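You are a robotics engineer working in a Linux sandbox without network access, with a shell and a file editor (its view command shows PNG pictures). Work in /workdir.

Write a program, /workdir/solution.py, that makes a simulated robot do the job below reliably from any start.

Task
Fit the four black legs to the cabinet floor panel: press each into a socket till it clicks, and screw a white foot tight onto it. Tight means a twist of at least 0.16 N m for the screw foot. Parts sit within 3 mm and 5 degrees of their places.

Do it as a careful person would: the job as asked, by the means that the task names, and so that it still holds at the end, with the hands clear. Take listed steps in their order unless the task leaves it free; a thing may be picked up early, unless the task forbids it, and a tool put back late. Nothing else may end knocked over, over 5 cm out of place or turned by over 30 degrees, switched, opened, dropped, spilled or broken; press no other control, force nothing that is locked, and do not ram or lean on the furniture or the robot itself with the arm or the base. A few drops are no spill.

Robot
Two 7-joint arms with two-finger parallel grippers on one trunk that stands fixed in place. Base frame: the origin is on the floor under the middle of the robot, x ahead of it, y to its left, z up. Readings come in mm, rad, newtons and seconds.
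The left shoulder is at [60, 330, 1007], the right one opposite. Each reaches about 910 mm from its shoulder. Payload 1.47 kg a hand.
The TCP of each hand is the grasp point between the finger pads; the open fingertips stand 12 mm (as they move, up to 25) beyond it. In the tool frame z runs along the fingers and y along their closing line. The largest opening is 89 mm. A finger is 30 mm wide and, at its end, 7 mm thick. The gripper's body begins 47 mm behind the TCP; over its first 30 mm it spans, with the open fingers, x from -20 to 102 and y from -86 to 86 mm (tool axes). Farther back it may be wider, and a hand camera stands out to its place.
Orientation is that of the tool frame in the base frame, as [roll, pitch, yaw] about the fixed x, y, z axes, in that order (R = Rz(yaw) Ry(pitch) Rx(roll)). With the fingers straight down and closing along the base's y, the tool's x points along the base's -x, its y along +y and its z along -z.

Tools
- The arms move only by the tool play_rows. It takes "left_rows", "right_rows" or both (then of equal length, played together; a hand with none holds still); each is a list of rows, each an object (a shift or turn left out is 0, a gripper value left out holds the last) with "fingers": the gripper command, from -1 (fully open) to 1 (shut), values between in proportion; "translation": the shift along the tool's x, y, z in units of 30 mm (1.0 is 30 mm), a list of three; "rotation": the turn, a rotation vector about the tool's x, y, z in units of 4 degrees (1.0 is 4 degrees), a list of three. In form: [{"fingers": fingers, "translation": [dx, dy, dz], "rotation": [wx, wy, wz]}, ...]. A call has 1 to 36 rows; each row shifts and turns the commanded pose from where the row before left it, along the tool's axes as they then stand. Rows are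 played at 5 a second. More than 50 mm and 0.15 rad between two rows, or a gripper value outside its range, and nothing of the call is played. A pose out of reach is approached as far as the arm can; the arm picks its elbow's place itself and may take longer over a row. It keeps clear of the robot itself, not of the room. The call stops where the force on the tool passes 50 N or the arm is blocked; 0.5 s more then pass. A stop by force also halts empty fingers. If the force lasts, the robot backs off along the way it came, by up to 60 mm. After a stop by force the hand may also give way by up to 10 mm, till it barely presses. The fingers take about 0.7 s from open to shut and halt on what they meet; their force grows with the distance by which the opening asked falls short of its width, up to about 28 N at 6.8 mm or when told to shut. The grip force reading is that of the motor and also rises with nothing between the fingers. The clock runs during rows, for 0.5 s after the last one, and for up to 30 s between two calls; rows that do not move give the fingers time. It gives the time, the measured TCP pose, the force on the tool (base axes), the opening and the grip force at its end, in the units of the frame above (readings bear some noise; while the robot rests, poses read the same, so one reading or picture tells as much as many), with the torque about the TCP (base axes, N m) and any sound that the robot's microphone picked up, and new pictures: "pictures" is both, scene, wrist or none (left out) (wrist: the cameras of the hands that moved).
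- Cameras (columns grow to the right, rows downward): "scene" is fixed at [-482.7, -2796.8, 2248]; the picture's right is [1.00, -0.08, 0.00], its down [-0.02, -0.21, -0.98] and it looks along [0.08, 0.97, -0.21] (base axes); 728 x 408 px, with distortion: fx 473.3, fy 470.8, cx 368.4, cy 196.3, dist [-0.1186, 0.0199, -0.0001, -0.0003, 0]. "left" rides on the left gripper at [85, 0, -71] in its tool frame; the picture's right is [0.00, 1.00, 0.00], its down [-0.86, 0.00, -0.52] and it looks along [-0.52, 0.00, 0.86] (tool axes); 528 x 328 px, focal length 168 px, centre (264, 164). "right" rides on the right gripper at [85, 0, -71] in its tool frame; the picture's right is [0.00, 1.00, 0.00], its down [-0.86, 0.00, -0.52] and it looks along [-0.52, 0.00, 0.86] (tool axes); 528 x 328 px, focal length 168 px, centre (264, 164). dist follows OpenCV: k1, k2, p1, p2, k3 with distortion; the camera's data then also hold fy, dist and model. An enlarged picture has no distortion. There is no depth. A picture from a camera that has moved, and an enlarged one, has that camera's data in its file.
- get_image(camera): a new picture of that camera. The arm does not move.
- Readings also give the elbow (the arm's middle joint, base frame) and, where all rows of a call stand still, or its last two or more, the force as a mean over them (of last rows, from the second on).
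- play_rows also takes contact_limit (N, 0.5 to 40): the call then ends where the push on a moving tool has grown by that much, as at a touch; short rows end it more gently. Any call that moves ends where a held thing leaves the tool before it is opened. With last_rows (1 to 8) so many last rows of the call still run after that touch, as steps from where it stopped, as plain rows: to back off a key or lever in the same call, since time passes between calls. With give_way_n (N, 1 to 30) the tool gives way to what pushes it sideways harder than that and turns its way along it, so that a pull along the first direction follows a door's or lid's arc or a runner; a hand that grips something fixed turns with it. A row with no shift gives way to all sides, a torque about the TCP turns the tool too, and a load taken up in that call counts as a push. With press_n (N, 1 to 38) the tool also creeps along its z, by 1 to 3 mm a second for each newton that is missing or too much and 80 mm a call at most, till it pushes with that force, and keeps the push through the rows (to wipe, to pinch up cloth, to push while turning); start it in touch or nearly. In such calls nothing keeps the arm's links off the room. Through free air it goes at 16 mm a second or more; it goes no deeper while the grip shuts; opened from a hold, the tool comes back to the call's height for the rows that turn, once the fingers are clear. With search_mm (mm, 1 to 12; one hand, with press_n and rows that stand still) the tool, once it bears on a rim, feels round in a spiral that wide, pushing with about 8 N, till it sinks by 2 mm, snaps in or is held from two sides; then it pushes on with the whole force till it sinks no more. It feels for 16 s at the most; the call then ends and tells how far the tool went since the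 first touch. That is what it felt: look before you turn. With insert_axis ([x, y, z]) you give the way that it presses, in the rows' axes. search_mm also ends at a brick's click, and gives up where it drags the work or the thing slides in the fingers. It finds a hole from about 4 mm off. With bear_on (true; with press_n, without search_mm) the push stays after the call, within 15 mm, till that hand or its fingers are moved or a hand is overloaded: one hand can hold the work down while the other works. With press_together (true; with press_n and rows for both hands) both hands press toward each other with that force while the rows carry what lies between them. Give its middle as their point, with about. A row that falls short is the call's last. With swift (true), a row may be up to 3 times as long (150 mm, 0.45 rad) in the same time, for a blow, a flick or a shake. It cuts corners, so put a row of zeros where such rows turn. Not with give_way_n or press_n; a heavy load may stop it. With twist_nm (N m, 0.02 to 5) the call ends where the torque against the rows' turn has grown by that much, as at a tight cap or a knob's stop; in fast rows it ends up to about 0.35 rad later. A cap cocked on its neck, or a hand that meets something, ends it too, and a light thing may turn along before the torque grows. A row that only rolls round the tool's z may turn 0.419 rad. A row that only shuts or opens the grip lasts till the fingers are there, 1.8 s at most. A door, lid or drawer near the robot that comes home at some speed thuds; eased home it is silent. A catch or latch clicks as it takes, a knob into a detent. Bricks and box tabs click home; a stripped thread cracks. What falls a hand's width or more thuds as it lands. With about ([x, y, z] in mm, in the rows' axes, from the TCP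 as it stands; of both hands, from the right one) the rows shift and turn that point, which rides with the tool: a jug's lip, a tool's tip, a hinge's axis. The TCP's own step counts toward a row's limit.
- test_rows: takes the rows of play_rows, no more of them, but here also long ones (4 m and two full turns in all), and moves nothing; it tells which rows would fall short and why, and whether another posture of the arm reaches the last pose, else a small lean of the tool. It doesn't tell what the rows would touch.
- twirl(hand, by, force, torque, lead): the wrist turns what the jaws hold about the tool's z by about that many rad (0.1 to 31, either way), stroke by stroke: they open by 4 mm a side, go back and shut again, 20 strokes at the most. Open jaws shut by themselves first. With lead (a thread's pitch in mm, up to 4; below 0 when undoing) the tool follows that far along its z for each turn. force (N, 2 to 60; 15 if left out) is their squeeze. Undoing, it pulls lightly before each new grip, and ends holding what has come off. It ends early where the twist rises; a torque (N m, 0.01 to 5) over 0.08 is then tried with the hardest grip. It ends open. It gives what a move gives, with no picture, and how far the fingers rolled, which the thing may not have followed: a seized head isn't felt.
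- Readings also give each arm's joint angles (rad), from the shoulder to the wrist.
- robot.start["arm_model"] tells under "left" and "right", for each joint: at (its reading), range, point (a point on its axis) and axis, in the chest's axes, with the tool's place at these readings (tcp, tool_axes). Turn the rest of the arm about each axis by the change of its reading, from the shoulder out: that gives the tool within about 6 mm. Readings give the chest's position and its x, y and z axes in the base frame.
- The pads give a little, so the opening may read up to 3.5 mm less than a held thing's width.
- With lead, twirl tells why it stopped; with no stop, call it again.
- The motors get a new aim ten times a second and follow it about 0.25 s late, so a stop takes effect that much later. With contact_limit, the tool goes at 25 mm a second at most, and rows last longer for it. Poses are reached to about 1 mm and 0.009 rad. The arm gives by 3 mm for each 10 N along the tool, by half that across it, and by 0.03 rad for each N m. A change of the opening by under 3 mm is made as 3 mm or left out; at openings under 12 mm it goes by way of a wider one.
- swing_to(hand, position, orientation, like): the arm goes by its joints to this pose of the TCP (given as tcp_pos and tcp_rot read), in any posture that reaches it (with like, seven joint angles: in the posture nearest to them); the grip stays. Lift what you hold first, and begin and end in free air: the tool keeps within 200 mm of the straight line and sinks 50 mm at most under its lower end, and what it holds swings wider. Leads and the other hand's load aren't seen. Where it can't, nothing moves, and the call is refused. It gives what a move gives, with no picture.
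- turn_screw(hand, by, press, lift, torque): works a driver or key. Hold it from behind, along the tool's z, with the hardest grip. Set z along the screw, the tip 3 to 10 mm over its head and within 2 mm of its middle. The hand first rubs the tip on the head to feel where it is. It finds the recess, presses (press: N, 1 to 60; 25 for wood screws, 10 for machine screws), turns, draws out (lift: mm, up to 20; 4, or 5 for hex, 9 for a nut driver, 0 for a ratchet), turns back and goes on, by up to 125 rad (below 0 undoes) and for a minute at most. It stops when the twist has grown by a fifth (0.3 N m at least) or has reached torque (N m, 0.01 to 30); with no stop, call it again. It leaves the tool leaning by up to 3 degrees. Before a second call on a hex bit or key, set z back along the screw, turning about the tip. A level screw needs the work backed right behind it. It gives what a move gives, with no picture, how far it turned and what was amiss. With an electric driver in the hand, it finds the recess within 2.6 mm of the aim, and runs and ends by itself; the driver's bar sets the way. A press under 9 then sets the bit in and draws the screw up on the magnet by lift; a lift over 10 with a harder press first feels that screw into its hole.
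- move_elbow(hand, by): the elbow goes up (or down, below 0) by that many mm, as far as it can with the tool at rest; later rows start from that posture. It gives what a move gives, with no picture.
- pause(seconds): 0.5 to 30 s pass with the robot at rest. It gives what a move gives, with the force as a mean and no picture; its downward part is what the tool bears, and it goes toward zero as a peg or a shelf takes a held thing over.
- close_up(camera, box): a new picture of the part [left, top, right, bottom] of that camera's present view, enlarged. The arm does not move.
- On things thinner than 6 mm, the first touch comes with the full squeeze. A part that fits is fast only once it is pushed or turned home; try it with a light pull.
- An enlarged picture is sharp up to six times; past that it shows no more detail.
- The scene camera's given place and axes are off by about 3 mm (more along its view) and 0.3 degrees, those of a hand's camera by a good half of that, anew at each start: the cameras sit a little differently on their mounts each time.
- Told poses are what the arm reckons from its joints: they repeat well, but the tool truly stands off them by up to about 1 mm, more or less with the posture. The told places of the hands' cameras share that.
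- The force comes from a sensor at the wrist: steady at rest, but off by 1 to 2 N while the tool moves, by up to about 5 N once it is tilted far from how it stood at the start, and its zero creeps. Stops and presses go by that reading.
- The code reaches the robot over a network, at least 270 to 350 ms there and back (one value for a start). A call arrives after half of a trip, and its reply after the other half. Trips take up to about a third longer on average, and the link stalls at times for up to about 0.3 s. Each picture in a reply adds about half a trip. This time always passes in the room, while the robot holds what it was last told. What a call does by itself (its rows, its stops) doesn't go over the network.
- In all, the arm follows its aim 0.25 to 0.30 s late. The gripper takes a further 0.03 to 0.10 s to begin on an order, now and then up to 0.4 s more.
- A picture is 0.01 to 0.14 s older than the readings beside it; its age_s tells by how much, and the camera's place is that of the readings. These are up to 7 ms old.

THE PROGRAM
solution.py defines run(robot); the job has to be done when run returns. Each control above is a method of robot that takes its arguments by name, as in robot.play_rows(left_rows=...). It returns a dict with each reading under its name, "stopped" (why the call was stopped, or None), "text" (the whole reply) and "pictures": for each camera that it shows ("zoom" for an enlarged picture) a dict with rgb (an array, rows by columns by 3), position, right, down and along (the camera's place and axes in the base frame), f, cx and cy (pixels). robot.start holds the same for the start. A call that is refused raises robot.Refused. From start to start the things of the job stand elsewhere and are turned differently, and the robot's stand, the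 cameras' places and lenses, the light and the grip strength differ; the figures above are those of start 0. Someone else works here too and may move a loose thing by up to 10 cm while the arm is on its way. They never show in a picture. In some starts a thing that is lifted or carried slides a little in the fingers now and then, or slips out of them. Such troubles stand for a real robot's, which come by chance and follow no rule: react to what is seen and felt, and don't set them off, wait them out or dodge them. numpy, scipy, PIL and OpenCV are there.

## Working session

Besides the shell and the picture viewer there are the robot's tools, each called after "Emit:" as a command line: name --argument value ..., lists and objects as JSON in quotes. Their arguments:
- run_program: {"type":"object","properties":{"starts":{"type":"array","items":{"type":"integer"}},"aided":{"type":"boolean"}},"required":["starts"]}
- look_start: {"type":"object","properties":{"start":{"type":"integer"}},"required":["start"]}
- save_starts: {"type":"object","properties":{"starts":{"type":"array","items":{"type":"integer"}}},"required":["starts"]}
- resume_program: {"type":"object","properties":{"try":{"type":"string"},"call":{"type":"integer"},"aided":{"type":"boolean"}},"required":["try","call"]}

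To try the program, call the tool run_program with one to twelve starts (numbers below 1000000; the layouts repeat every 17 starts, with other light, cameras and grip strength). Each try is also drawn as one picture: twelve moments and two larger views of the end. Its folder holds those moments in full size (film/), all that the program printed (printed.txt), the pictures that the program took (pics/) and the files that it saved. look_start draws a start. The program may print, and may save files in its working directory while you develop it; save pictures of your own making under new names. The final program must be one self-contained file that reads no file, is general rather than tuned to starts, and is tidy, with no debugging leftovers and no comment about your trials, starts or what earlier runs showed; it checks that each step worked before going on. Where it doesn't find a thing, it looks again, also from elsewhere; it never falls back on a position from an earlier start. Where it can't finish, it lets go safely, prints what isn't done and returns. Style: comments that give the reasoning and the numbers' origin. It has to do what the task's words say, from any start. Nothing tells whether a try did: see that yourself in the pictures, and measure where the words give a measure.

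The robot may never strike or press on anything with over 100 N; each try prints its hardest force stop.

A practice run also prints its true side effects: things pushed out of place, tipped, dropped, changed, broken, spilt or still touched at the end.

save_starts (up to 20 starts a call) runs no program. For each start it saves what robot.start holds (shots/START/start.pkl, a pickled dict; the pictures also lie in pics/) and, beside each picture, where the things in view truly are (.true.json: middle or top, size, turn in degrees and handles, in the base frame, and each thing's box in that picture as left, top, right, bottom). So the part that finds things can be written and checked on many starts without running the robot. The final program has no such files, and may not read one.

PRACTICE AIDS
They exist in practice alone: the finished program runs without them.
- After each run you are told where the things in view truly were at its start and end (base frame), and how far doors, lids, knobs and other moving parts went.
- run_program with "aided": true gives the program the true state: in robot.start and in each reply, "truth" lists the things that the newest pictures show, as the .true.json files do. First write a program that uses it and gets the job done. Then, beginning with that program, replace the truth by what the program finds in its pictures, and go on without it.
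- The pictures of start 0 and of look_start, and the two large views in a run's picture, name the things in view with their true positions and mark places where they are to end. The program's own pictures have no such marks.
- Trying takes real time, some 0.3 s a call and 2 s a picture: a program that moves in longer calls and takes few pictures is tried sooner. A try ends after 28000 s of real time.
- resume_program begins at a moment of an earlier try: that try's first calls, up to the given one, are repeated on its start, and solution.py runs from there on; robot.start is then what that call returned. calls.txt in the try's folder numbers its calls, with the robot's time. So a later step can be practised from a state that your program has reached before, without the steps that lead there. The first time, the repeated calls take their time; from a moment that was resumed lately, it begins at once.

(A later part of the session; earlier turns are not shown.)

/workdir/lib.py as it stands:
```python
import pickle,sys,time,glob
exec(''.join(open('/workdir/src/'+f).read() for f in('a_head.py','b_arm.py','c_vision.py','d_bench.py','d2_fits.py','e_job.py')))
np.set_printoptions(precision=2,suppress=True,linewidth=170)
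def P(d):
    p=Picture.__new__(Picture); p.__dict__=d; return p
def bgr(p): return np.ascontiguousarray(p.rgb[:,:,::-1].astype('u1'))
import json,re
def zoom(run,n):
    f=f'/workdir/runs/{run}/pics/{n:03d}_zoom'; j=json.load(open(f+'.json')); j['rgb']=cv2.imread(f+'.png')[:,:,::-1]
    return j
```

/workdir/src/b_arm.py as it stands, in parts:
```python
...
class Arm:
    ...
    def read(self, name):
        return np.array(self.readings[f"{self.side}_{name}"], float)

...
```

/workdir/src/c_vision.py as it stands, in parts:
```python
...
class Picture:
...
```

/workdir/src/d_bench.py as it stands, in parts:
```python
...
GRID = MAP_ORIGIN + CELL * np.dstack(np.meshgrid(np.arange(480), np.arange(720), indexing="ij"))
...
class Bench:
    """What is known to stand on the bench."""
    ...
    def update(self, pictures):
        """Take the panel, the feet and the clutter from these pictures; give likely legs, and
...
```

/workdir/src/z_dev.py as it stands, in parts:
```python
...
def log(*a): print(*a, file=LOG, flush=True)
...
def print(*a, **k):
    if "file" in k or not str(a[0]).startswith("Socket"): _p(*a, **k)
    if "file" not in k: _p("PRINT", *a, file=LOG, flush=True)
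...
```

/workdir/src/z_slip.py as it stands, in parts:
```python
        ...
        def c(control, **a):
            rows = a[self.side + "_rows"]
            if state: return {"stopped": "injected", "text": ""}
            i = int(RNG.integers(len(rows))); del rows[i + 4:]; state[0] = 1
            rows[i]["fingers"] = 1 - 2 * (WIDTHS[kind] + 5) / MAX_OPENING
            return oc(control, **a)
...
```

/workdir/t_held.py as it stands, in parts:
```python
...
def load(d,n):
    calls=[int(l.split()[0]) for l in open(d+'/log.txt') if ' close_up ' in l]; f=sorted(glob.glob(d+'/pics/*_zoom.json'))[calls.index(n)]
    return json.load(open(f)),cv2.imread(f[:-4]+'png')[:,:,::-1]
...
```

Emit:
run_program --starts '[11,12,13,14]' --aided true

```text
start 11: the program ran to its end; ended at 1323 s after 580 calls; force stops 1, the hardest at 50 N; side effects: wj leg1 on the floor; picture: runs/029_start11/film.png
truly, at the start (base frame, mm): cabinet leg middle [444.0, 107.0, 757.0], turned -171.0 degrees; cabinet leg middle [439.0, 322.0, 757.0], turned -28.0 degrees; cabinet leg middle [624.0, 200.0, 757.0], turned 35.0 degrees; cabinet leg middle [498.0, 197.0, 757.0], turned 129.0 degrees; screw foot middle [751.0, -228.0, 756.0], turned 90.0 degrees; screw foot middle [659.0, -278.0, 756.0], turned 87.0 degrees; screw foot middle [558.0, -259.0, 756.0], turned 125.0 degrees; screw foot middle [837.0, -288.0, 756.0], turned -84.0 degrees; blue pipe stub middle [580.0, 345.0, 780.0], turned -90.0 degrees; red pipe stub middle [630.0, 345.0, 780.0], turned -90.0 degrees; cabinet floor panel middle [645.0, -35.0, 759.0], turned -90.0 degrees; blue pipe stub middle [580.0, 395.0, 780.0], turned -90.0 degrees; red pipe stub middle [630.0, 395.0, 780.0],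 turned -90.0 degrees; pipe block middle [605.0, 395.0, 752.0], turned -90.0 degrees; blue pipe stub middle [580.0, 445.0, 780.0], turned -90.0 degrees; pressure gauge middle [700.0, 355.0, 757.0], turned -90.0 degrees
truly, at the end (base frame, mm): cabinet leg middle [707.0, -145.0, 809.0], turned 73.0 degrees; cabinet leg middle [583.0, -145.0, 809.0], turned -52.0 degrees; cabinet leg middle [707.0, 75.0, 809.0], turned 176.0 degrees; screw foot middle [751.0, -228.0, 756.0], turned 90.0 degrees; screw foot middle [659.0, -278.0, 756.0], turned 87.0 degrees; screw foot middle [558.0, -259.0, 756.0], turned 125.0 degrees; screw foot middle [837.0, -288.0, 756.0], turned -84.0 degrees; blue pipe stub middle [580.0, 445.0, 780.0], turned -90.0 degrees; blue pipe stub middle [580.0, 395.0, 780.0], turned -90.0 degrees; red pipe stub middle [630.0, 445.0, 780.0], turned -90.0 degrees; blue pipe stub middle [580.0, 345.0, 780.0], turned -90.0 degrees; red pipe stub middle [630.0, 395.0, 780.0], turned -90.0 degrees; pipe block middle [605.0, 395.0, 752.0], turned -90.0 degrees; red pipe stub middle [630.0, 345.0, 780.0], turned -90.0 degrees
Not done: socket 1 has a leg without a foot.
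Not done: socket 2 has a leg without a foot.
Not done: socket 3 has a leg without a foot.
Not done: socket 4 has no leg.
calls 580 cpu 61

start 12: the program ran to its end; ended at 1398 s after 575 calls; force stops 0; side effects: wj leg2 on the floor; picture: runs/029_start12/film.png
truly, at the start (base frame, mm): cabinet leg middle [539.0, 258.0, 757.0], turned -59.0 degrees; cabinet leg middle [825.0, 217.0, 757.0], turned -141.0 degrees; cabinet leg middle [638.0, 222.0, 757.0], turned -121.0 degrees; cabinet leg middle [407.0, 75.0, 757.0], turned -66.0 degrees; screw foot middle [568.0, -239.0, 756.0], turned -136.0 degrees; screw foot middle [437.0, -118.0, 756.0], turned 97.0 degrees; screw foot middle [695.0, -243.0, 756.0], turned -107.0 degrees; screw foot middle [724.0, -324.0, 756.0], turned 52.0 degrees; blue pipe stub middle [580.0, 345.0, 780.0], turned -90.0 degrees; red pipe stub middle [630.0, 345.0, 780.0], turned -90.0 degrees; blue pipe stub middle [580.0, 395.0, 780.0], turned -90.0 degrees; red pipe stub middle [630.0, 395.0, 780.0], turned -90.0 degrees; pipe block middle [605.0, 395.0, 752.0], turned -90.0 degrees; blue pipe stub middle [580.0, 445.0, 780.0], turned -90.0 degrees; red pipe stub middle [630.0, 445.0, 780.0], turned -90.0 degrees; pressure gauge middle [700.0, 355.0, 757.0], turned -90.0 degrees
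truly, at the end (base frame, mm): cabinet leg middle [707.0, -145.0, 809.0], turned 100.0 degrees; cabinet leg middle [31.0, 524.0, 17.0], turned -59.0 degrees; cabinet leg middle [583.0, -145.0, 809.0], turned 129.0 degrees; screw foot middle [568.0, -239.0, 756.0], turned -136.0 degrees; screw foot middle [400.0, -103.0, 756.0], turned 123.0 degrees; screw foot middle [695.0, -243.0, 756.0], turned -107.0 degrees; screw foot middle [724.0, -324.0, 756.0], turned 52.0 degrees; blue pipe stub middle [580.0, 445.0, 780.0], turned -90.0 degrees; blue pipe stub middle [580.0, 395.0, 780.0], turned -90.0 degrees; red pipe stub middle [630.0, 445.0, 780.0], turned -90.0 degrees; blue pipe stub middle [580.0, 345.0, 780.0], turned -90.0 degrees; red pipe stub middle [630.0, 395.0, 780.0], turned -90.0 degrees; pipe block middle [605.0, 395.0, 752.0], turned -90.0 degrees; red pipe stub middle [630.0, 345.0, 780.0], turned -90.0 degrees
Not done: socket 1 has a leg without a foot.
Not done: socket 2 has a leg without a foot.
Not done: socket 3 has a leg without a foot.
Not done: socket 4 has no leg.
calls 575 cpu 80

start 13: the program ran to its end; ended at 1429 s after 596 calls; force stops 0; side effects: wj leg3 on the floor; picture: runs/029_start13/film.png
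truly, at the start (base frame, mm): cabinet leg middle [561.0, 289.0, 757.0], turned -91.0 degrees; cabinet leg middle [774.0, 331.0, 757.0], turned 128.0 degrees; cabinet leg middle [492.0, 150.0, 757.0], turned 86.0 degrees; cabinet leg middle [661.0, 316.0, 757.0], turned 72.0 degrees; screw foot middle [735.0, -128.0, 756.0], turned 178.0 degrees; screw foot middle [395.0, -79.0, 756.0], turned 119.0 degrees; screw foot middle [600.0, -198.0, 756.0], turned 13.0 degrees; screw foot middle [488.0, -179.0, 756.0], turned -163.0 degrees; cabinet floor panel middle [645.0, 65.0, 759.0], turned -90.0 degrees; blue pipe stub middle [580.0, 445.0, 780.0], turned -90.0 degrees; red pipe stub middle [630.0, 445.0, 780.0], turned -90.0 degrees; blue pipe stub middle [580.0, 495.0, 780.0], turned -90.0 degrees; red pipe stub middle [630.0, 495.0, 780.0], turned -90.0 degrees
truly, at the end (base frame, mm): cabinet leg middle [708.0, -45.0, 809.0], turned 171.0 degrees; cabinet leg middle [584.0, -45.0, 809.0], turned -92.0 degrees; cabinet leg middle [707.0, 175.0, 809.0], turned 29.0 degrees; cabinet leg middle [306.0, 203.0, 17.0], turned -61.0 degrees; screw foot middle [735.0, -128.0, 756.0], turned 178.0 degrees; screw foot middle [395.0, -79.0, 756.0], turned 119.0 degrees; screw foot middle [600.0, -198.0, 756.0], turned 13.0 degrees; screw foot middle [488.0, -179.0, 756.0], turned -163.0 degrees; blue pipe stub middle [580.0, 545.0, 780.0], turned -90.0 degrees; blue pipe stub middle [580.0, 495.0, 780.0], turned -90.0 degrees; blue pipe stub middle [580.0, 445.0, 780.0], turned -90.0 degrees; pipe block middle [605.0, 495.0, 752.0], turned -90.0 degrees
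Not done: socket 1 has a leg without a foot.
Not done: socket 2 has a leg without a foot.
Not done: socket 3 has a leg without a foot.
Not done: socket 4 has no leg.
calls 596 cpu 70

start 14: the program ran to its end; ended at 1688 s after 691 calls; force stops 0; side effects: wj leg3 on the floor; picture: runs/029_start14/film.png
truly, at the start (base frame, mm): cabinet leg middle [777.0, 201.0, 757.0], turned 51.0 degrees; cabinet leg middle [656.0, 122.0, 757.0], turned 137.0 degrees; cabinet leg middle [737.0, 99.0, 757.0], turned -15.0 degrees; cabinet leg middle [486.0, 118.0, 757.0], turned -98.0 degrees; screw foot middle [476.0, -215.0, 756.0], turned 20.0 degrees; screw foot middle [625.0, -322.0, 756.0], turned -111.0 degrees; screw foot middle [709.0, -359.0, 756.0], turned 64.0 degrees; screw foot middle [502.0, -378.0, 756.0], turned -60.0 degrees; blue pipe stub middle [580.0, 295.0, 780.0], turned -90.0 degrees; blue pipe stub middle [580.0, 345.0, 780.0], turned -90.0 degrees; red pipe stub middle [630.0, 295.0, 780.0], turned -90.0 degrees; red pipe stub middle [630.0, 345.0, 780.0], turned -90.0 degrees; blue pipe stub middle [580.0, 395.0, 780.0], turned -90.0 degrees; cabinet floor panel middle [645.0, -85.0, 759.0], turned -90.0 degrees; pipe block middle [605.0, 345.0, 752.0], turned -90.0 degrees; red pipe stub middle [630.0, 395.0, 780.0], turned -90.0 degrees
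truly, at the end (base frame, mm): cabinet leg middle [707.0, 24.0, 809.0], turned -63.0 degrees; cabinet leg middle [707.0, -196.0, 809.0], turned 121.0 degrees; cabinet leg middle [583.0, -195.0, 809.0], turned -173.0 degrees; cabinet leg middle [278.0, -324.0, 17.0], turned -131.0 degrees; screw foot middle [474.0, -217.0, 756.0], turned 21.0 degrees; screw foot middle [625.0, -322.0, 756.0], turned -111.0 degrees; screw foot middle [709.0, -359.0, 756.0], turned 64.0 degrees; screw foot middle [502.0, -378.0, 756.0], turned -60.0 degrees; blue pipe stub middle [580.0, 395.0, 780.0], turned -90.0 degrees; blue pipe stub middle [580.0, 345.0, 780.0], turned -90.0 degrees; red pipe stub middle [630.0, 395.0, 780.0], turned -90.0 degrees; blue pipe stub middle [580.0, 295.0, 780.0], turned -90.0 degrees; red pipe stub middle [630.0, 345.0, 780.0], turned -90.0 degrees; pipe block middle [605.0, 345.0, 752.0], turned -90.0 degrees
Not done: socket 1 has a leg without a foot.
Not done: socket 2 has a leg without a foot.
Not done: socket 3 has a leg without a foot.
Not done: socket 4 has no leg.
calls 691 cpu 85
```

```bash
cd /workdir; cat > st.py <<'E'
import sys,glob,re
# compact story of runs matching a prefix
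for d in sorted(glob.glob(f'/workdir/runs/{sys.argv[1]}*')):
    print('==',d.split('/')[-1]); n=0; last=None; cnt=0
    for l in open(d+'/log.txt'):
        m=re.match(r' *(\d+) t',l)
        if m: n=int(m.group(1))
        if 'passed its limit' in l and m: print(n,'FORCE STOP',l[:90])
        if 'injected slip' in l or 'FOUND' in l: continue
        if re.search('ODD .|PRINT|INJECTED|Traceback|Error',l):
            t=re.sub(r' +',' ',l.strip()).replace('PRINT ','').replace('; looking again.','').replace('; the commanded pose is now the measured one','').replace('.0','').replace('Socket ','S')[:150]
            k=re.sub(r'[-\d.]+','',t)
            if len(sys.argv)<3 and t.startswith('INJ'): continue
            cnt+=1
            if cnt<=40 and (k!=last or not t.startswith('ODD')): print(n,t)
            if t.startswith('ODD'): last=k
            if t.startswith('INJ') or 'held thing' in t: last=None
        if 'INJECTED' in l: last=None
E
python3 st.py 029
```

```text
== 029_start11
167 ODD leg [658, -75, 775] t93 y111
365 FORCE STOP 365 t824 r advance/advance/press_leg 1  p[ 592.  -140.5  883.1] lean15 az40 F[ 0.  -0.2  0
451 S4: no loose leg is to be seen within reach
478 S4: no loose leg is to be seen within reach
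504 S4: no loose leg is to be seen within reach
526 S4: no loose leg is to be seen within reach
551 S4: no loose leg is to be seen within reach
579 S4: no loose leg is to be seen within reach
580 Not done: socket 1 has a leg without a foot.
580 Not done: socket 2 has a leg without a foot.
580 Not done: socket 3 has a leg without a foot.
580 Not done: socket 4 has no leg.
== 029_start12
122 ODD leg [31, 524, 17] t93 y-59
356 S4: no loose leg is to be seen within reach
388 S4: no loose leg is to be seen within reach
418 S4: no loose leg is to be seen within reach
453 S4: no loose leg is to be seen within reach
480 S4: no loose leg is to be seen within reach
510 S4: no loose leg is to be seen within reach
541 S4: no loose leg is to be seen within reach
574 S4: no loose leg is to be seen within reach
575 Not done: socket 1 has a leg without a foot.
575 Not done: socket 2 has a leg without a foot.
575 Not done: socket 3 has a leg without a foot.
575 Not done: socket 4 has no leg.
== 029_start13
83 ODD leg [627, 135, 775] t93 y98
437 S4: no loose leg is to be seen within reach
475 S4: no loose leg is to be seen within reach
496 S4: no loose leg is to be seen within reach
532 S4: no loose leg is to be seen within reach
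563 S4: no loose leg is to be seen within reach
595 S4: no loose leg is to be seen within reach
596 Not done: socket 1 has a leg without a foot.
596 Not done: socket 2 has a leg without a foot.
596 Not done: socket 3 has a leg without a foot.
596 Not done: socket 4 has no leg.
== 029_start14
82 ODD leg [278, -324, 17] t93 y-131
247 S2: the leg is no longer at [640. 160. 757.]
412 S3: the right arm was stopped near [ 609. -109. 882.]: stopped in row 25 (right hand): the held thing left the tool
448 ODD leg [562, -54, 775] t93 y-51; leg [278, -324, 17] t93 y-131
487 S4: no loose leg is to be seen within reach
522 ODD leg [278, -324, 17] t93 y-131
522 S4: no loose leg is to be seen within reach
547 S4: no loose leg is to be seen within reach
572 S4: no loose leg is to be seen within reach
603 S4: no loose leg is to be seen within reach
628 S4: no loose leg is to be seen within reach
663 S4: no loose leg is to be seen within reach
690 S4: no loose leg is to be seen within reach
691 Not done: socket 1 has a leg without a foot.
691 Not done: socket 2 has a leg without a foot.
691 Not done: socket 3 has a leg without a foot.
691 Not done: socket 4 has no leg.
```

```bash
cd /workdir; for s in 11 12 13 14; do echo "== $s"; grep -B3 -A0 "^INJECTED" runs/029_start$s/log.txt | grep -v "grip \|pause\|text\|^--\|^INJ" | sed -E 's/ +/ /g; s/ (advance|stand_leg|fetch_leg)[a-z_/]*\/([a-z_]+\/[a-z_]+) / \2 /; s/F\[.*//' | cut -c1-110; grep -n "thud" runs/029_start$s/log.txt | grep -v text | cut -c1-12 | tr '\n' ' '; echo; done; python3 - <<'E'
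exec(open('/workdir/lib.py').read())
for s in (0,4,9,16):
    g=pickle.load(open(f'data/g{s}.pkl','rb')); B=Bench(); B.update([Picture(p) for p in g['survey']]); c=GRID[B.top>0]; print(s,B.middle,c.min(0),c.max(0))
E
```

```text
== 11
 50 t129 r set_on/travel/c 4 p[453.7 98.8 801.3] lean48 az11 
131 t311 l set_on/travel/c 32 p[ 703.1 69.2 1018.8] lean40 az26 
191 t461 r set_on/travel/c 31 p[635. 24.2 840.2] lean42 az-17 
264 t602 l put_down/travel/c 14 p[614. 197.2 797.7] lean2 az-25 
305 t695 l put_down/travel/c 18 p[599.6 193.6 807.2] lean3 az270 
378 t850 l put_down/travel/c 18 p[520.4 230.5 810.5] lean18 az270 
417 t937 r set_on/travel/c 22 p[572.4 86.1 867.3] lean45 az130 
187:131 t311 580:419 t940 
== 12
 84 t208 l set_on/travel/c 18 p[623.5 158.4 826.6] lean21 az79 
131 t324 r set_on/travel/c 29 p[633.3 61.7 846.7] lean48 az-31 
276 t669 l set_on/travel/c 23 p[ 590.3 -135.2 864.9] lean45 az60 
120: 86 t212 
== 13
 49 t144 r set_on/travel/c 23 p[688.6 51.5 842. ] lean44 az-35 
125 t317 l put_down/travel/c 5 p[481. 110.2 802.7] lean3 az11 
179 t431 l set_on/travel/c 5 p[480. 59.1 797.5] lean48 az223 
250 t578 l put_down/travel/c 19 p[677. 342.7 821.8] lean0 az30 
291 t675 l put_down/travel/c 13 p[643.4 307.8 810. ] lean2 az51 
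362 t846 l put_down/travel/c 36 p[586.2 332.5 804. ] lean2 az28 
401 t937 r set_on/travel/c 24 p[587.9 163.7 867. ] lean45 az-70 
368:250 t578 575:403 t940 
== 14
 47 t128 l set_on/travel/c 14 p[ 646.4 -184.1 851.3] lean33 az102 
143 t354 l set_on/travel/c 12 p[644.8 47.7 848.9] lean24 az79 
191 t472 l put_down/travel/c 4 p[664.8 121.8 803.4] lean3 az-71 
318 t760 l put_down/travel/c 6 p[723.7 142.1 798.1] lean10 az-44 
364 t887 l put_down/travel/c 21 p[600.4 158.4 810.6] lean12 az-90 
85: 48 t129  
0 [646. -34.] [ 342. -376.] [1118.  738.]
4 [646. -86.] [ 340. -428.] [1118.  738.]
9 [646.  64.] [ 342. -286.] [1118.  738.]
16 [698.  14.] [ 342. -330.] [1118.  738.]
```

```bash
cd /workdir; cat > t2.py <<'E'
import re,glob,numpy as np,ast
for d in ['018_start1','020_start7','020_start8','023_start8','028_start10','029_start14']:
    L=open(f'runs/{d}/log.txt').read().split('\n')
    def legs(l): return [tuple(ast.literal_eval(m)) for m in re.findall(r'leg (\[[^\]]*\])',l)]
    for i,l in enumerate(L):
        if re.match(r' *\d+ t',l) and 'held thing left' in l:
            before=set(p for x in L[max(0,i-70):i] if 'truth:' in x for p in legs(x))
            after=set(p for x in L[i:i+62] if 'truth:' in x for p in legs(x))
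            new=[p for p in after if p[2]<800 and all(np.linalg.norm(np.subtract(p,q))>4 for q in before)]
            print(d,re.sub(' +',' ',l)[:30],re.search(r'p\[.*?az\S+',l).group(0),re.search(r'row \d+',l).group(0),'->',new[:3], 'thud' in l+L[i+2])
E
python3 t2.py; for f in runs/0{19,20,23,29}*/log.txt; do grep -h "set_on/travel" $f | grep -v "/c " | awk '{print}' | sed -E 's/.* ([0-9]+)  p\[.*/\1/' | tr '\n' ' '; echo; done | head -8
```

```text
018_start1  37 t97 l stand_leg/set_on/tra p[661.  -49.6 854.5] lean25 az202 row 21 -> [(668.0, 9.0, 775.0)] False
020_start7  53 t138 r stand_leg/set_on/tr p[ 699.7 -176.4  864.7] lean45 az-66 row 36 -> [(671.0, -139.0, 775.0)] False
020_start8  54 t145 r stand_leg/set_on/tr p[486.9  33.4 814.3] lean46 az127 row 12 -> [(417.0, -143.0, 757.0)] False
023_start8  98 t232 l set_on/travel/call3 p[530.3 175.6 852.2] lean37 az51 row 8 -> [(514.0, 163.0, 757.0)] False
023_start8 203 t458 l put_down/travel/cal p[601.8 153.2 797.6] lean3 az-89 row 32 -> [(603.0, 150.0, 757.0)] False
028_start10  88 t226 l stand_leg/set_on/tr p[693.8 -18.8 865. ] lean13 az82 row 9 -> [(825.0, 269.0, 757.0), (742.0, 123.0, 757.0), (830.0, 208.0, 757.0)] False
028_start10 438 t1067 r fetch_leg/put_down p[435.5  35.9 810.9] lean22 az81 row 30 -> [(404.0, 28.0, 757.0)] False
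029_start14 412 t1015 r stand_leg/set_on/t p[ 609.3 -109.1  882.4] lean44 az-10 row 25 -> [(562.0, -54.0, 775.0)] False
33 21  68 t154 r set_on/travel/set_elbow swing_to  p[712.4  63.2 866.6] lean45 az270 F[-0.1 -0.2  0.1] Tz0.00 w32.0 q[0.  0.9 1.  1.5]   22 114 t245 l set_on/travel/set_elbow swing_to  p[ 589.4 -131.1  866.5] lean45 az60 F[-0.2 -0.1 -0.6] Tz0.02 w32.0 q[0.  0.8 1.3 1.3]   36 1 12 19 11 18 
23  38 t93 l set_on/travel/set_elbow swing_to  p[ 704.8 -133.3  866.9] lean45 az100 F[0.  0.7 0.3] Tz-0.01 w31.9 q[-0.   0.9  0.8  1.7]   22  79 t174 l set_on/travel/set_elbow swing_to  p[711.   89.2 867.2] lean45 az80 F[ 0.1  0.4 -0.3] Tz-0.01 w31.5 q[0.  0.8 1.3 1.2]   36 1 126 t280 r set_on/travel/set_elbow swing_to  p[ 584.1 -132.3  866.4] lean45 az80 F[ 0.1 -0.3 -0.2] Tz0.01 w31.2 q[ 0.  -0.5  1.7 -0.7]   36 2 168 t376 l set_on/travel/set_elbow swing_to  p[582.2  58.9 865.5] lean45 az260 F[ 0.3 -0.3 -0.3] Tz0.04 w31.9 q[ 0.  -0.6  1.6 -0.9]   11 15 8 17 
36 12 19  91 t202 l set_on/travel/set_elbow swing_to  p[709.2  89.5 866.3] lean45 az80 F[ 0.   0.2 -1. ] Tz-0.02 w31.2 q[0.  0.8 1.3 1.2]   36 6 140 t295 l set_on/travel/set_elbow swing_to  p[ 569.8 -155.4  866.9] lean45 az210 F[0.3 0.  0.3] Tz0.02 w32.1 q[ 0.  -0.9  1.2 -1.3]   36 3 190 t394 l set_on/travel/set_elbow swing_to  p[580.6  59.6 867.2] lean45 az260 F[ 0.5 -0.2 -0.6] Tz0.06 w31.2 q[ 0.  -0.6  1.6 -0.9]   8 15 10 341 t797 r set_on/travel/set_elbow swing_to  p[ 588.9 -151.2  914. ] lean0 az20 F[-0.4 -1.7 -1. ] Tz0.00 w46.8 q[-0.  0.  1. -0.]   21 
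29  41 t112 r set_on/travel/set_elbow swing_to  p[ 712.6 -214.8  870.4] lean45 az-80 F[ 0.1  0.1 -1. ] Tz0.02 w31.6 q[-0.   0.8  1.4  1.1]   19  91 t213 l set_on/travel/set_elbow swing_to  p[712.   39.  866.9] lean45 az80 F[-0.1  0.2  0. ] Tz0.02 w31.6 q[-0.   0.8  1.3  1.3]   36 8 137 t305 l set_on/travel/set_elbow swing_to  p[ 570.9 -198.7  866.7] lean45 az200 F[-0.6  0.2  0. ] Tz-0.03 w31.9 q[ 0.  -0.9  1.1 -1.4]   18 183 t394 l set_on/travel/set_elbow swing_to  p[595.7  38.8 866.2] lean45 az50 F[-0.6  0.1 -0.1] Tz0.07 w31.9 q[0.  0.7 1.5 0.9]   13 18 10 22 
19  39 t104 r set_on/travel/set_elbow swing_to  p[ 702.  -133.4  866.6] lean45 az110 F[-0.2  0.5 -1. ] Tz-0.03 w32.0 q[-0.  -0.8  1.4 -1.1]   24  75 t172 l set_on/travel/set_elbow swing_to  p[711.3  90.1 866.5] lean45 az80 F[0.8 0.  0.1] Tz-0.09 w32.0 q[0.  0.8 1.3 1.2]   35 36 2 156 t343 l set_on/travel/set_elbow swing_to  p[582.3  62.1 866.1] lean45 az260 F[0.7 0.7 0.1] Tz0.05 w31.7 q[ 0.  -0.6  1.6 -0.9]   10 18 12 335 t807 r set_on/travel/set_elbow swing_to  p[ 578.8 -147.7  913.9] lean0 az20 F[-0.4 -1.1 -0.3] Tz0.00 w47.4 q[ 0. -0.  1. -0.]   24 
23  39 t100 r set_on/travel/set_elbow swing_to  p[ 703.9 -132.   865.4] lean45 az110 F[-0.3  0.6 -0.1] Tz0.01 w32.0 q[-0.  -0.8  1.4 -1.1]   36 3 19 120 t243 l set_on/travel/set_elbow swing_to  p[ 591.6 -128.8  869.9] lean45 az60 F[ 0.3 -0.4 -0.5] Tz-0.06 w32.0 q[0.  0.8 1.3 1.3]   36 1 200 t401 l set_on/travel/set_elbow swing_to  p[ 589.9 -134.9  867.3] lean45 az60 F[-0.5 -0.3  0.5] Tz0.03 w31.6 q[0.  0.8 1.3 1.3]   34 238 t477 r set_on/travel/set_elbow swing_to  p[572.9  85.8 870.9] lean45 az130 F[-0.2 -0.1  0.2] Tz0.01 w31.6 q[ 0.  -0.8  1.4 -1.1]   15 18 10 14 
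28  54 t150 r set_on/travel/set_elbow swing_to  p[ 714.3 -212.8  870.3] lean45 az-80 F[ 0.1  0.2 -1. ] Tz0.02 w31.6 q[-0.   0.8  1.5  1.1]   19 102 t248 l set_on/travel/set_elbow swing_to  p[710.9  39.6 867.3] lean45 az80 F[-0.4 -0.1  0.3] Tz0.05 w31.6 q[-0.   0.8  1.3  1.3]   36 8 149 t340 l set_on/travel/set_elbow swing_to  p[ 568.6 -199.6  866.9] lean45 az200 F[-0.8  0.4 -0.2] Tz-0.06 w31.6 q[ 0.  -0.9  1.1 -1.4]   36 3 202 t442 l set_on/travel/set_elbow swing_to  p[579.1  14.7 866. ] lean45 az250 F[-1.1 -0.3 -0.2] Tz-0.08 w31.6 q[ 0.  -0.7  1.5 -0.9]   13 18 10 24 
36 27  91 t224 l set_on/travel/set_elbow swing_to  p[ 702.8 -184.1  865.8] lean45 az110 F[-0.7  0.  -0.3] Tz0.08 w32.1 q[0.  0.8 0.6 1.9]   
```

```bash
cd /workdir; wc -l src/*.py; cat src/dv.sh; cat src/a_head.py src/b_arm.py
```

```text
   93 src/a_head.py
  260 src/b_arm.py
  155 src/c_vision.py
   35 src/d2_fits.py
  287 src/d_bench.py
  631 src/e_job.py
   33 src/g1.py
   45 src/x1.py
    1 src/x2.py
   14 src/z_audit.py
   66 src/z_dev.py
   15 src/z_max.py
    7 src/z_res.py
   52 src/z_slip.py
 1694 total
#!/bin/bash
cd /workdir/src; ./mk.sh a_head.py b_arm.py c_vision.py d_bench.py d2_fits.py e_job.py "$@"
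"""Fit four legs to the cabinet floor panel and screw a foot tight onto each.

Lengths are in mm, angles in rad unless a name or comment says degrees, forces in N. Poses are
(position, rotation matrix) in the base frame; most helpers take whole stacks of them.
"""
import contextlib
import functools
import itertools

import cv2
import numpy as np
from scipy.spatial.transform import Rotation

UP = np.array([0.0, 0.0, 1.0])

# The work and its parts, as measured in enlarged hand-camera pictures and by touch.
BENCH = 740.0                      # height of the bench top
PANEL_TOP = BENCH + 18
PANEL_HALF = np.array([105.0, 152.5])
SOCKETS = np.array([[63, -110.5], [63, 110.5], [-63, -110.5], [-63, 110.5]])  # from its middle
PLATE_TOP, PLATE_HALF = PANEL_TOP + 3, 27.5     # a socket's square black plate
BOSS_TOP, BOSS_RADIUS = PANEL_TOP + 20, 18.0    # the tube on the plate that takes the spigot
LEG_LENGTH, LEG_WIDTH = 94.0, 31.8
LEG_SEAT = PANEL_TOP + 4           # height of the spigot's end once it has clicked
LEG_TOP = LEG_SEAT + LEG_LENGTH
FOOT_HEIGHT, FOOT_WIDTH = 32.0, 47.5
FOOT_LOOSE = LEG_TOP + 25          # top of a foot that has dropped onto the first turn of the thread
FOOT_TIGHT = LEG_TOP + 15          # top of a foot that is screwed home
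PITCH = 3.4
# Convex pieces as (distance along the axis, radius): a leg's spigot, collar, body and thread from
# the spigot's end, and a foot's rim and hub from its pad, out of which its axis points.
LEG_PROFILE = [[(0, 11.7), (1, 12.7), (16, 12.7)], [(15.5, 18.2), (19.4, 18.2), (21.9, 15.7)],
               [(21, 15.7), (76, 15.7)], [(76, 11.8), (92, 11.8), (LEG_LENGTH, 10.5)]]
FOOT_PROFILE = [[(0, 22.5), (-2, 24), (-9, 24)], [(-9, 18), (-FOOT_HEIGHT, 17)]]
LEG_SLOPE = -0.045                 # a lying leg rests on its collar and the far end of its body
TIPPED = np.radians(74)            # tilt of a foot that lies on the edges of its rim and its hub

# The hand camera's place and axes (right, down, along) in the tool frame, from the robot's data.
CAMERA = np.array([85.0, 0.0, -71.0])
CAMERA_AXES = np.array([[0, 1, 0], [-0.856, 0, -0.517], [-0.517, 0, 0.856]]).T
LOOK_LEAN = np.radians(14)         # centres the part of its view that the fingers leave free
MAX_OPENING = 89.0


class Trouble(Exception):
    """A step did not go as planned; the caller looks again and starts that step anew."""


# ---------------------------------------------------------------------------------------------
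# Geometry
# ---------------------------------------------------------------------------------------------

def unit(v):
    v = np.asarray(v, float)
    return v / np.linalg.norm(v, axis=-1, keepdims=True)


def turn(rotation_vector):
    return Rotation.from_rotvec(rotation_vector).as_matrix()


def turn_vector(rot):
    return Rotation.from_matrix(rot).as_rotvec()


def heading(angle):
    return np.array([np.cos(angle), np.sin(angle), 0.0])


def bearing(v):
    return np.arctan2(v[1], v[0])


def at_height(point, z):
    return np.array([point[0], point[1], z], float)


def frame(z, x):
    """The rotation with this z axis whose x axis is as near to x as can be."""
    z = unit(z)
    x = unit(x - z * (x @ z))
    return np.column_stack([x, np.cross(z, x), z])


def leaning(azimuth, lean):
    """Fingers down, camera towards the azimuth, then the fingertips swung that way by lean."""
    out = heading(azimuth)
    return frame(out * np.sin(lean) - UP * np.cos(lean), out * np.cos(lean) + UP * np.sin(lean))


def box(xs, ys, zs):
    return np.array(list(itertools.product(xs, ys, zs)), float)


# ---------------------------------------------------------------------------------------------
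# The arms: kinematics, shape and moves
# ---------------------------------------------------------------------------------------------

class Chain:
    """Kinematics of one arm after robot.start["arm_model"], for many postures at once."""

    def __init__(self, start, side):
        model = start["arm_model"][side]
        chest, origin = np.array(start["chest axes"]).T, np.array(start["chest position"])
        self.at = np.array(model["at"])
        self.points = np.array(model["point"]) @ chest.T + origin
        self.axes = unit(np.array(model["axis"]) @ chest.T)
        self.tcp = chest @ model["tcp"] + origin
        self.rot = Rotation.from_matrix(chest @ np.array(model["tool_axes"]).T).as_matrix()
        self.shoulder = self.points[1]

    def forward(self, joints):
        """Tool positions and rotations, and each joint's point and axis."""
        n = len(joints)
        rot, shift = np.tile(np.eye(3), (n, 1, 1)), np.zeros((n, 3))
        points, axes = np.empty((n, 7, 3)), np.empty((n, 7, 3))
        for i in range(7):
            points[:, i] = rot @ self.points[i] + shift
            axes[:, i] = rot @ self.axes[i]
            rot = rot @ turn(np.outer(joints[:, i] - self.at[i], self.axes[i]))
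            shift = points[:, i] - rot @ self.points[i]
        return rot @ self.tcp + shift, rot @ self.rot, points, axes

    def solve(self, pos, rot):
        """Elbow-up postures for these poses, and which of them the arm takes with ease.

        Joint 3 stays at zero and joint 7 only spins the tool, so five joints are solved for the
        position and the tool's z axis, and the spin follows.
        """
        joints = np.tile([0, 0.3, 0, 1.8, 0, 1.1, 0.0], (len(pos), 1))
        reach = pos - 200 * rot[:, :, 2] - self.shoulder
        joints[:, 0] = np.arctan2(reach[:, 1], reach[:, 0]) * np.sign(self.axes[0, 2])
        free = [0, 1, 3, 4, 5, 6]
        for _ in range(25):
            p, r, points, axes = self.forward(joints)
            # 300 mm, the length of a link, weighs as much as one radian.
            error = np.hstack([(pos - p) / 300, np.cross(r[:, :, 2], rot[:, :, 2])])
            slope = np.concatenate([np.cross(axes, p[:, None] - points) / 300, axes], 2)[:, free]
            damping = (1e-4 + 0.05 * (error ** 2).sum(1))[:, None, None] * np.eye(6)
            step = np.linalg.solve(slope @ slope.transpose(0, 2, 1) + damping,
                                   slope @ error[:, :, None])[:, :, 0]
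            joints[:, free] += step / np.maximum(1, np.abs(step).max(1, keepdims=True) / 0.4)
        spin = np.arctan2((r[:, :, 1] * rot[:, :, 0]).sum(1), (r[:, :, 0] * rot[:, :, 0]).sum(1))
        joints[:, 6] += spin * np.sign((axes[:, 6] * r[:, :, 2]).sum(1))
        joints[:, 6] = (joints[:, 6] + np.pi) % (2 * np.pi) - np.pi
        # The robot places the elbow itself, so the bounds stay well inside the joints' ranges:
        # the elbow short of straight (0.4), the wrist bent one way only, the spin short of 3.05.
        easy = ((joints > [-2.2, -1.2, -1, 0.72, -2.0, 0.3, -2.6])
                & (joints < [2.2, 1.6, 1, 2.85, 2.0, 2.0, 2.6])).all(1)
        clear_of_trunk = points[:, 5, 0] > 200
        return joints, easy & clear_of_trunk & (np.linalg.norm(error, axis=1) < 3e-3)


def fingertip(opening):
    """How far the fingertips stand beyond the TCP: they swing on links of 55 mm."""
    return np.sqrt(55 ** 2 - (opening / 2 - 9) ** 2) - 30


def hand_shape(opening):
    """Points on the fingers, and points on the body and camera, in the tool frame."""
    tip, half = fingertip(opening), opening / 2
    profile = [(0, 0), (7, 0), (8, 15), (14, 18), (16, 36), (28, 46), (40, 56)]  # outward, back
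    fingers = np.array([[x, side * (half + out), tip - back]
                        for x in (-15, -5, 5, 15) for side in (-1, 1) for out, back in profile])
    body = np.vstack([box([-20, 0, 20], np.linspace(-half - 42, half + 42, 7), [-47, -77]),
                      box([-38, 0, 38], np.linspace(-55, 55, 5), [-80, -115, -150]),
                      box([55, 78, 102], [-17, 0, 17], [-62, -95])])
    return fingers, body


class Arm:
    """One arm. pos and rot are the commanded pose, from which the robot counts the next rows."""

    def __init__(self, robot, side, readings, bench):
        self.robot, self.side, self.readings, self.bench = robot, side, readings, bench
        self.chain, self.lens = Chain(robot.start, side), robot.start["pictures"][side]
        self.pos, self.rot = self.pose()
        self.opening = self.read("grip_width")
        self.held = None        # the part that it carries, in the tool frame
        self.parked = False
        self.heard = ""
        self.camera_error = np.zeros(3)     # the camera's told place less its true one, tool axes

    def read(self, name):
        return np.array(self.readings[f"{self.side}_{name}"], float)

    def pose(self):
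        return self.read("tcp_pos"), Rotation.from_euler("xyz", self.read("tcp_rot")).as_matrix()

    def call(self, control, **arguments):
        try:
            reply = getattr(self.robot, control)(**arguments)
        except self.robot.Refused as refusal:
            raise Trouble(f"{control} was refused: {refusal}") from refusal
        self.readings.update(reply)
        self.heard += str(reply.get("heard") or "")
        return reply

    def outward(self, point):
        return bearing(np.subtract(point[:2], self.chain.shoulder[:2]))

    def clearance(self, pos, rot, joints, opening, load=None, margin=0, without=None):
        """Least height of fingers, hand, wrist and load over what stands on the bench."""
        heights = self.bench.heights(without)

        def over(points, radius):
            at = cells(points)
            return (points[..., 2] - widened(heights, radius + margin)[at[..., 0], at[..., 1]]).min(1)

        def placed(shape):
            return pos[:, None] + shape @ rot.transpose(0, 2, 1)

        fingers, body = hand_shape(opening)
        # The wrist and the lower forearm count as balls of 50 mm radius.
        p, _, points, _ = self.chain.forward(joints)
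        elbow, wrist, flange = points[:, 3], points[:, 5], pos - 170 * rot[:, :, 2]
        links = np.stack([wrist, 0.7 * wrist + 0.3 * elbow, 0.4 * wrist + 0.6 * elbow], 1)
        links = np.concatenate([links + (pos - p)[:, None], flange[:, None],
                                flange[:, None] - 77 * rot[:, None, :, 2]], 1)
        # The bulky parts are known less well than the fingers, and get 8 mm to spare.
        gaps = [over(placed(fingers), 2), over(placed(body), 8) - 8, over(links, 50) - 58]
        if load is not None:
            gaps.append(over(placed(load), 2))
        return np.min(gaps, axis=0)

    def rate(self, poses, opening, rise, without=None):
        """For a list of poses that are reached from rise mm above: the clearance at each (-inf
        where out of easy reach), and how far it twists and stretches the arm."""
        pos, rot = np.array([p for p, _ in poses]), np.array([r for _, r in poses])
        joints, easy = self.chain.solve(pos, rot)
        easy &= self.chain.solve(pos + rise * UP, rot)[1]
        gap = self.clearance(pos, rot, joints, opening, without=without)
        strain = (0.5 * joints[:, 4] ** 2 + 0.25 * joints[:, 6] ** 2
                  + 4 * np.maximum(0, 1 - joints[:, 3]) + 4 * np.maximum(0, 0.6 - joints[:, 5]))
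        # A grasp that has failed is not the first choice again.
        for missed_pos, missed_rot in self.bench.misses:
            strain += 15 * ((np.linalg.norm(pos - missed_pos, axis=1) < 25) & ((rot * missed_rot).sum((1, 2)) > 2.9))
        return np.where(easy, gap, -np.inf), strain

    def choose(self, poses, opening, rise, costs=0.0, without=None):
        """The best of these poses that is in reach and clear."""
        gap, strain = self.rate(poses, opening, rise, without)
        if gap.max() < 0:
            raise Trouble(f"the {self.side} hand has no room or reach near {np.round(poses[0][0])}")
        return poses[np.where(gap >= 0, strain + costs - np.minimum(gap, 15) / 10, np.inf).argmin()]

    def play(self, path, step=40.0, swing=0.13, **limits):
        """Go through a list of poses in rows of at most step and swing; tell why it stopped."""
        rows, pos, rot = [], self.pos, self.rot
        for next_pos, next_rot in path:
            shift, spin = next_pos - pos, turn_vector(rot.T @ next_rot)
            n = int(max(1, np.ceil(np.linalg.norm(shift) / step), np.ceil(np.linalg.norm(spin) / swing)))
            for i in range(n):
                rows.append({"translation": list((rot @ turn(spin * i / n)).T @ shift / n / 30),
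                             "rotation": list(np.degrees(spin) / n / 4)})
            pos, rot = next_pos, next_rot
        for first in range(0, len(rows), 36):
            reply = self.call("play_rows", **{f"{self.side}_rows": rows[first:first + 36]}, **limits)
            if reply["stopped"] or "now the measured one" in reply["text"]:
                self.take_stock()
                return reply["stopped"] or "fell short"
        self.pos, self.rot = pos, rot
        return None

    def move(self, pos, rot=None, **limits):
        return self.play([(pos, self.rot if rot is None else rot)], **limits)

    def take_stock(self):
        """Count the next rows from the measured pose, so that no error is carried along. Only
        right while nothing pushes on the hand."""
        self.pos, self.rot = self.pose()

    def feel(self, pos, rot=None, force=8):
        """A slow straight move near things, which must not touch any."""
        rot = self.rot if rot is None else rot
        self.take_stock()
        stopped = self.move(pos, rot, step=5, contact_limit=force)
        if stopped:
            raise Trouble(f"the {self.side} hand was stopped near {np.round(self.pos)}: {stopped}")

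    def travel(self, pos, rot):
        """Go to a pose over everything on the bench, ending with a slow descent if it is low.

        The way is a straight line in the joints, so that no joint runs into its limit, and is
        raised wherever it would pass within 20 mm of anything.
        """
        self.take_stock()
        start = self.read("joint angles")
        goal = self.chain.solve(pos[None], rot[None])[0][0]
        share = np.linspace(0, 1, 2 + int(np.abs(goal - start).max() / 0.09))[:, None]
        joints = start + share * (goal - start)
        p, r, _, _ = self.chain.forward(joints)
        p += (1 - share) * (self.pos - p[0]) + share * (pos - p[-1])
        r[0], r[-1] = self.rot, rot
        load = np.vstack(self.held.pieces())[::4] if self.held else None
        lift = np.maximum(0, 20 - self.clearance(p, r, joints, self.opening, load, margin=20))
        z = p[:, 2] + lift
        # Rise early and sink late, at 45 degrees, since the arm cuts corners.
        run = np.r_[0, np.cumsum(np.linalg.norm(np.diff(p[:, :2], axis=0), axis=1) + 5)]
        p[:, 2] = (z - np.abs(run[:, None] - run)).max(1)
        path = list(zip(p, r))
        stopped = self.play(path[:1] + path)
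        if stopped:
            raise Trouble(f"the {self.side} arm was stopped near {np.round(self.pos)}: {stopped}")
        # The elbow drifts sideways over many rows; at its highest it is where the plans assume it.
        if abs(self.read("joint angles")[2]) > 0.55:
            self.move_elbow(150)
        if p[-1, 2] - pos[2] > 0.5:
            self.feel(pos)

    def move_elbow(self, by):
        with contextlib.suppress(Trouble):      # the hand holds the same pose either way
            self.call("move_elbow", hand=self.side, by=by)

    def grip(self, opening):
        """Drive the fingers to an opening (0 squeezes as hard as they can); tell the width."""
        self.call("play_rows", **{f"{self.side}_rows": [{"fingers": 1 - 2 * opening / MAX_OPENING}]})
        self.opening = float(self.read("grip_width"))
        return self.opening

    def look_at(self, point, distance):
        """Bring the camera over a point, or as nearly over it as the arm reaches."""
        poses, tilts = [], np.radians([-20, -10, 0, 10, 20, 30, 40])
        for tilt in tilts:
            rot = leaning(self.outward(point), LOOK_LEAN + tilt)
            ray = leaning(self.outward(point), tilt)[:, 2]
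            poses.append((point - distance * ray - rot @ CAMERA, rot))
        self.travel(*self.choose(poses, self.opening, 0, 10 * np.abs(tilts)))

    def picture(self):
        shot = self.call("get_image", camera=self.side)["pictures"][self.side]
        return Picture(shot, self.rot @ self.camera_error)

    def close_up(self, points, spare):
        """An enlarged picture that holds these points with some mm to spare around them."""
        full = self.lens
        height, width = full["rgb"].shape[:2]
        pos, rot = self.pose()
        seen = (points - pos - rot @ CAMERA) @ rot @ CAMERA_AXES
        pixels = full["f"] * seen[:, :2] / seen[:, 2:] + [full["cx"], full["cy"]]
        half = np.ptp(pixels, axis=0) / 2 + full["f"] * spare / seen[:, 2].mean()
        # Past six times an enlarged picture shows no more.
        half = np.array([width, height]) * np.clip(max(half / [width, height]), 1 / 12, 1 / 2)
        middle = np.clip((pixels.min(0) + pixels.max(0)) / 2, half, [width, height] - half)
        corners = [int(round(v)) for v in (*(middle - half), *(middle + half))]
        shot = self.call("close_up", camera=self.side, box=corners)["pictures"]["zoom"]
        return Picture(shot, rot @ self.camera_error)

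    def screens(self):
        """What hides things from its camera: the fingers and what they hold."""
        pose = self.pose()
        return finger_pieces(*pose, self.opening) + (self.held.moved(*pose).pieces() if self.held else [])
```

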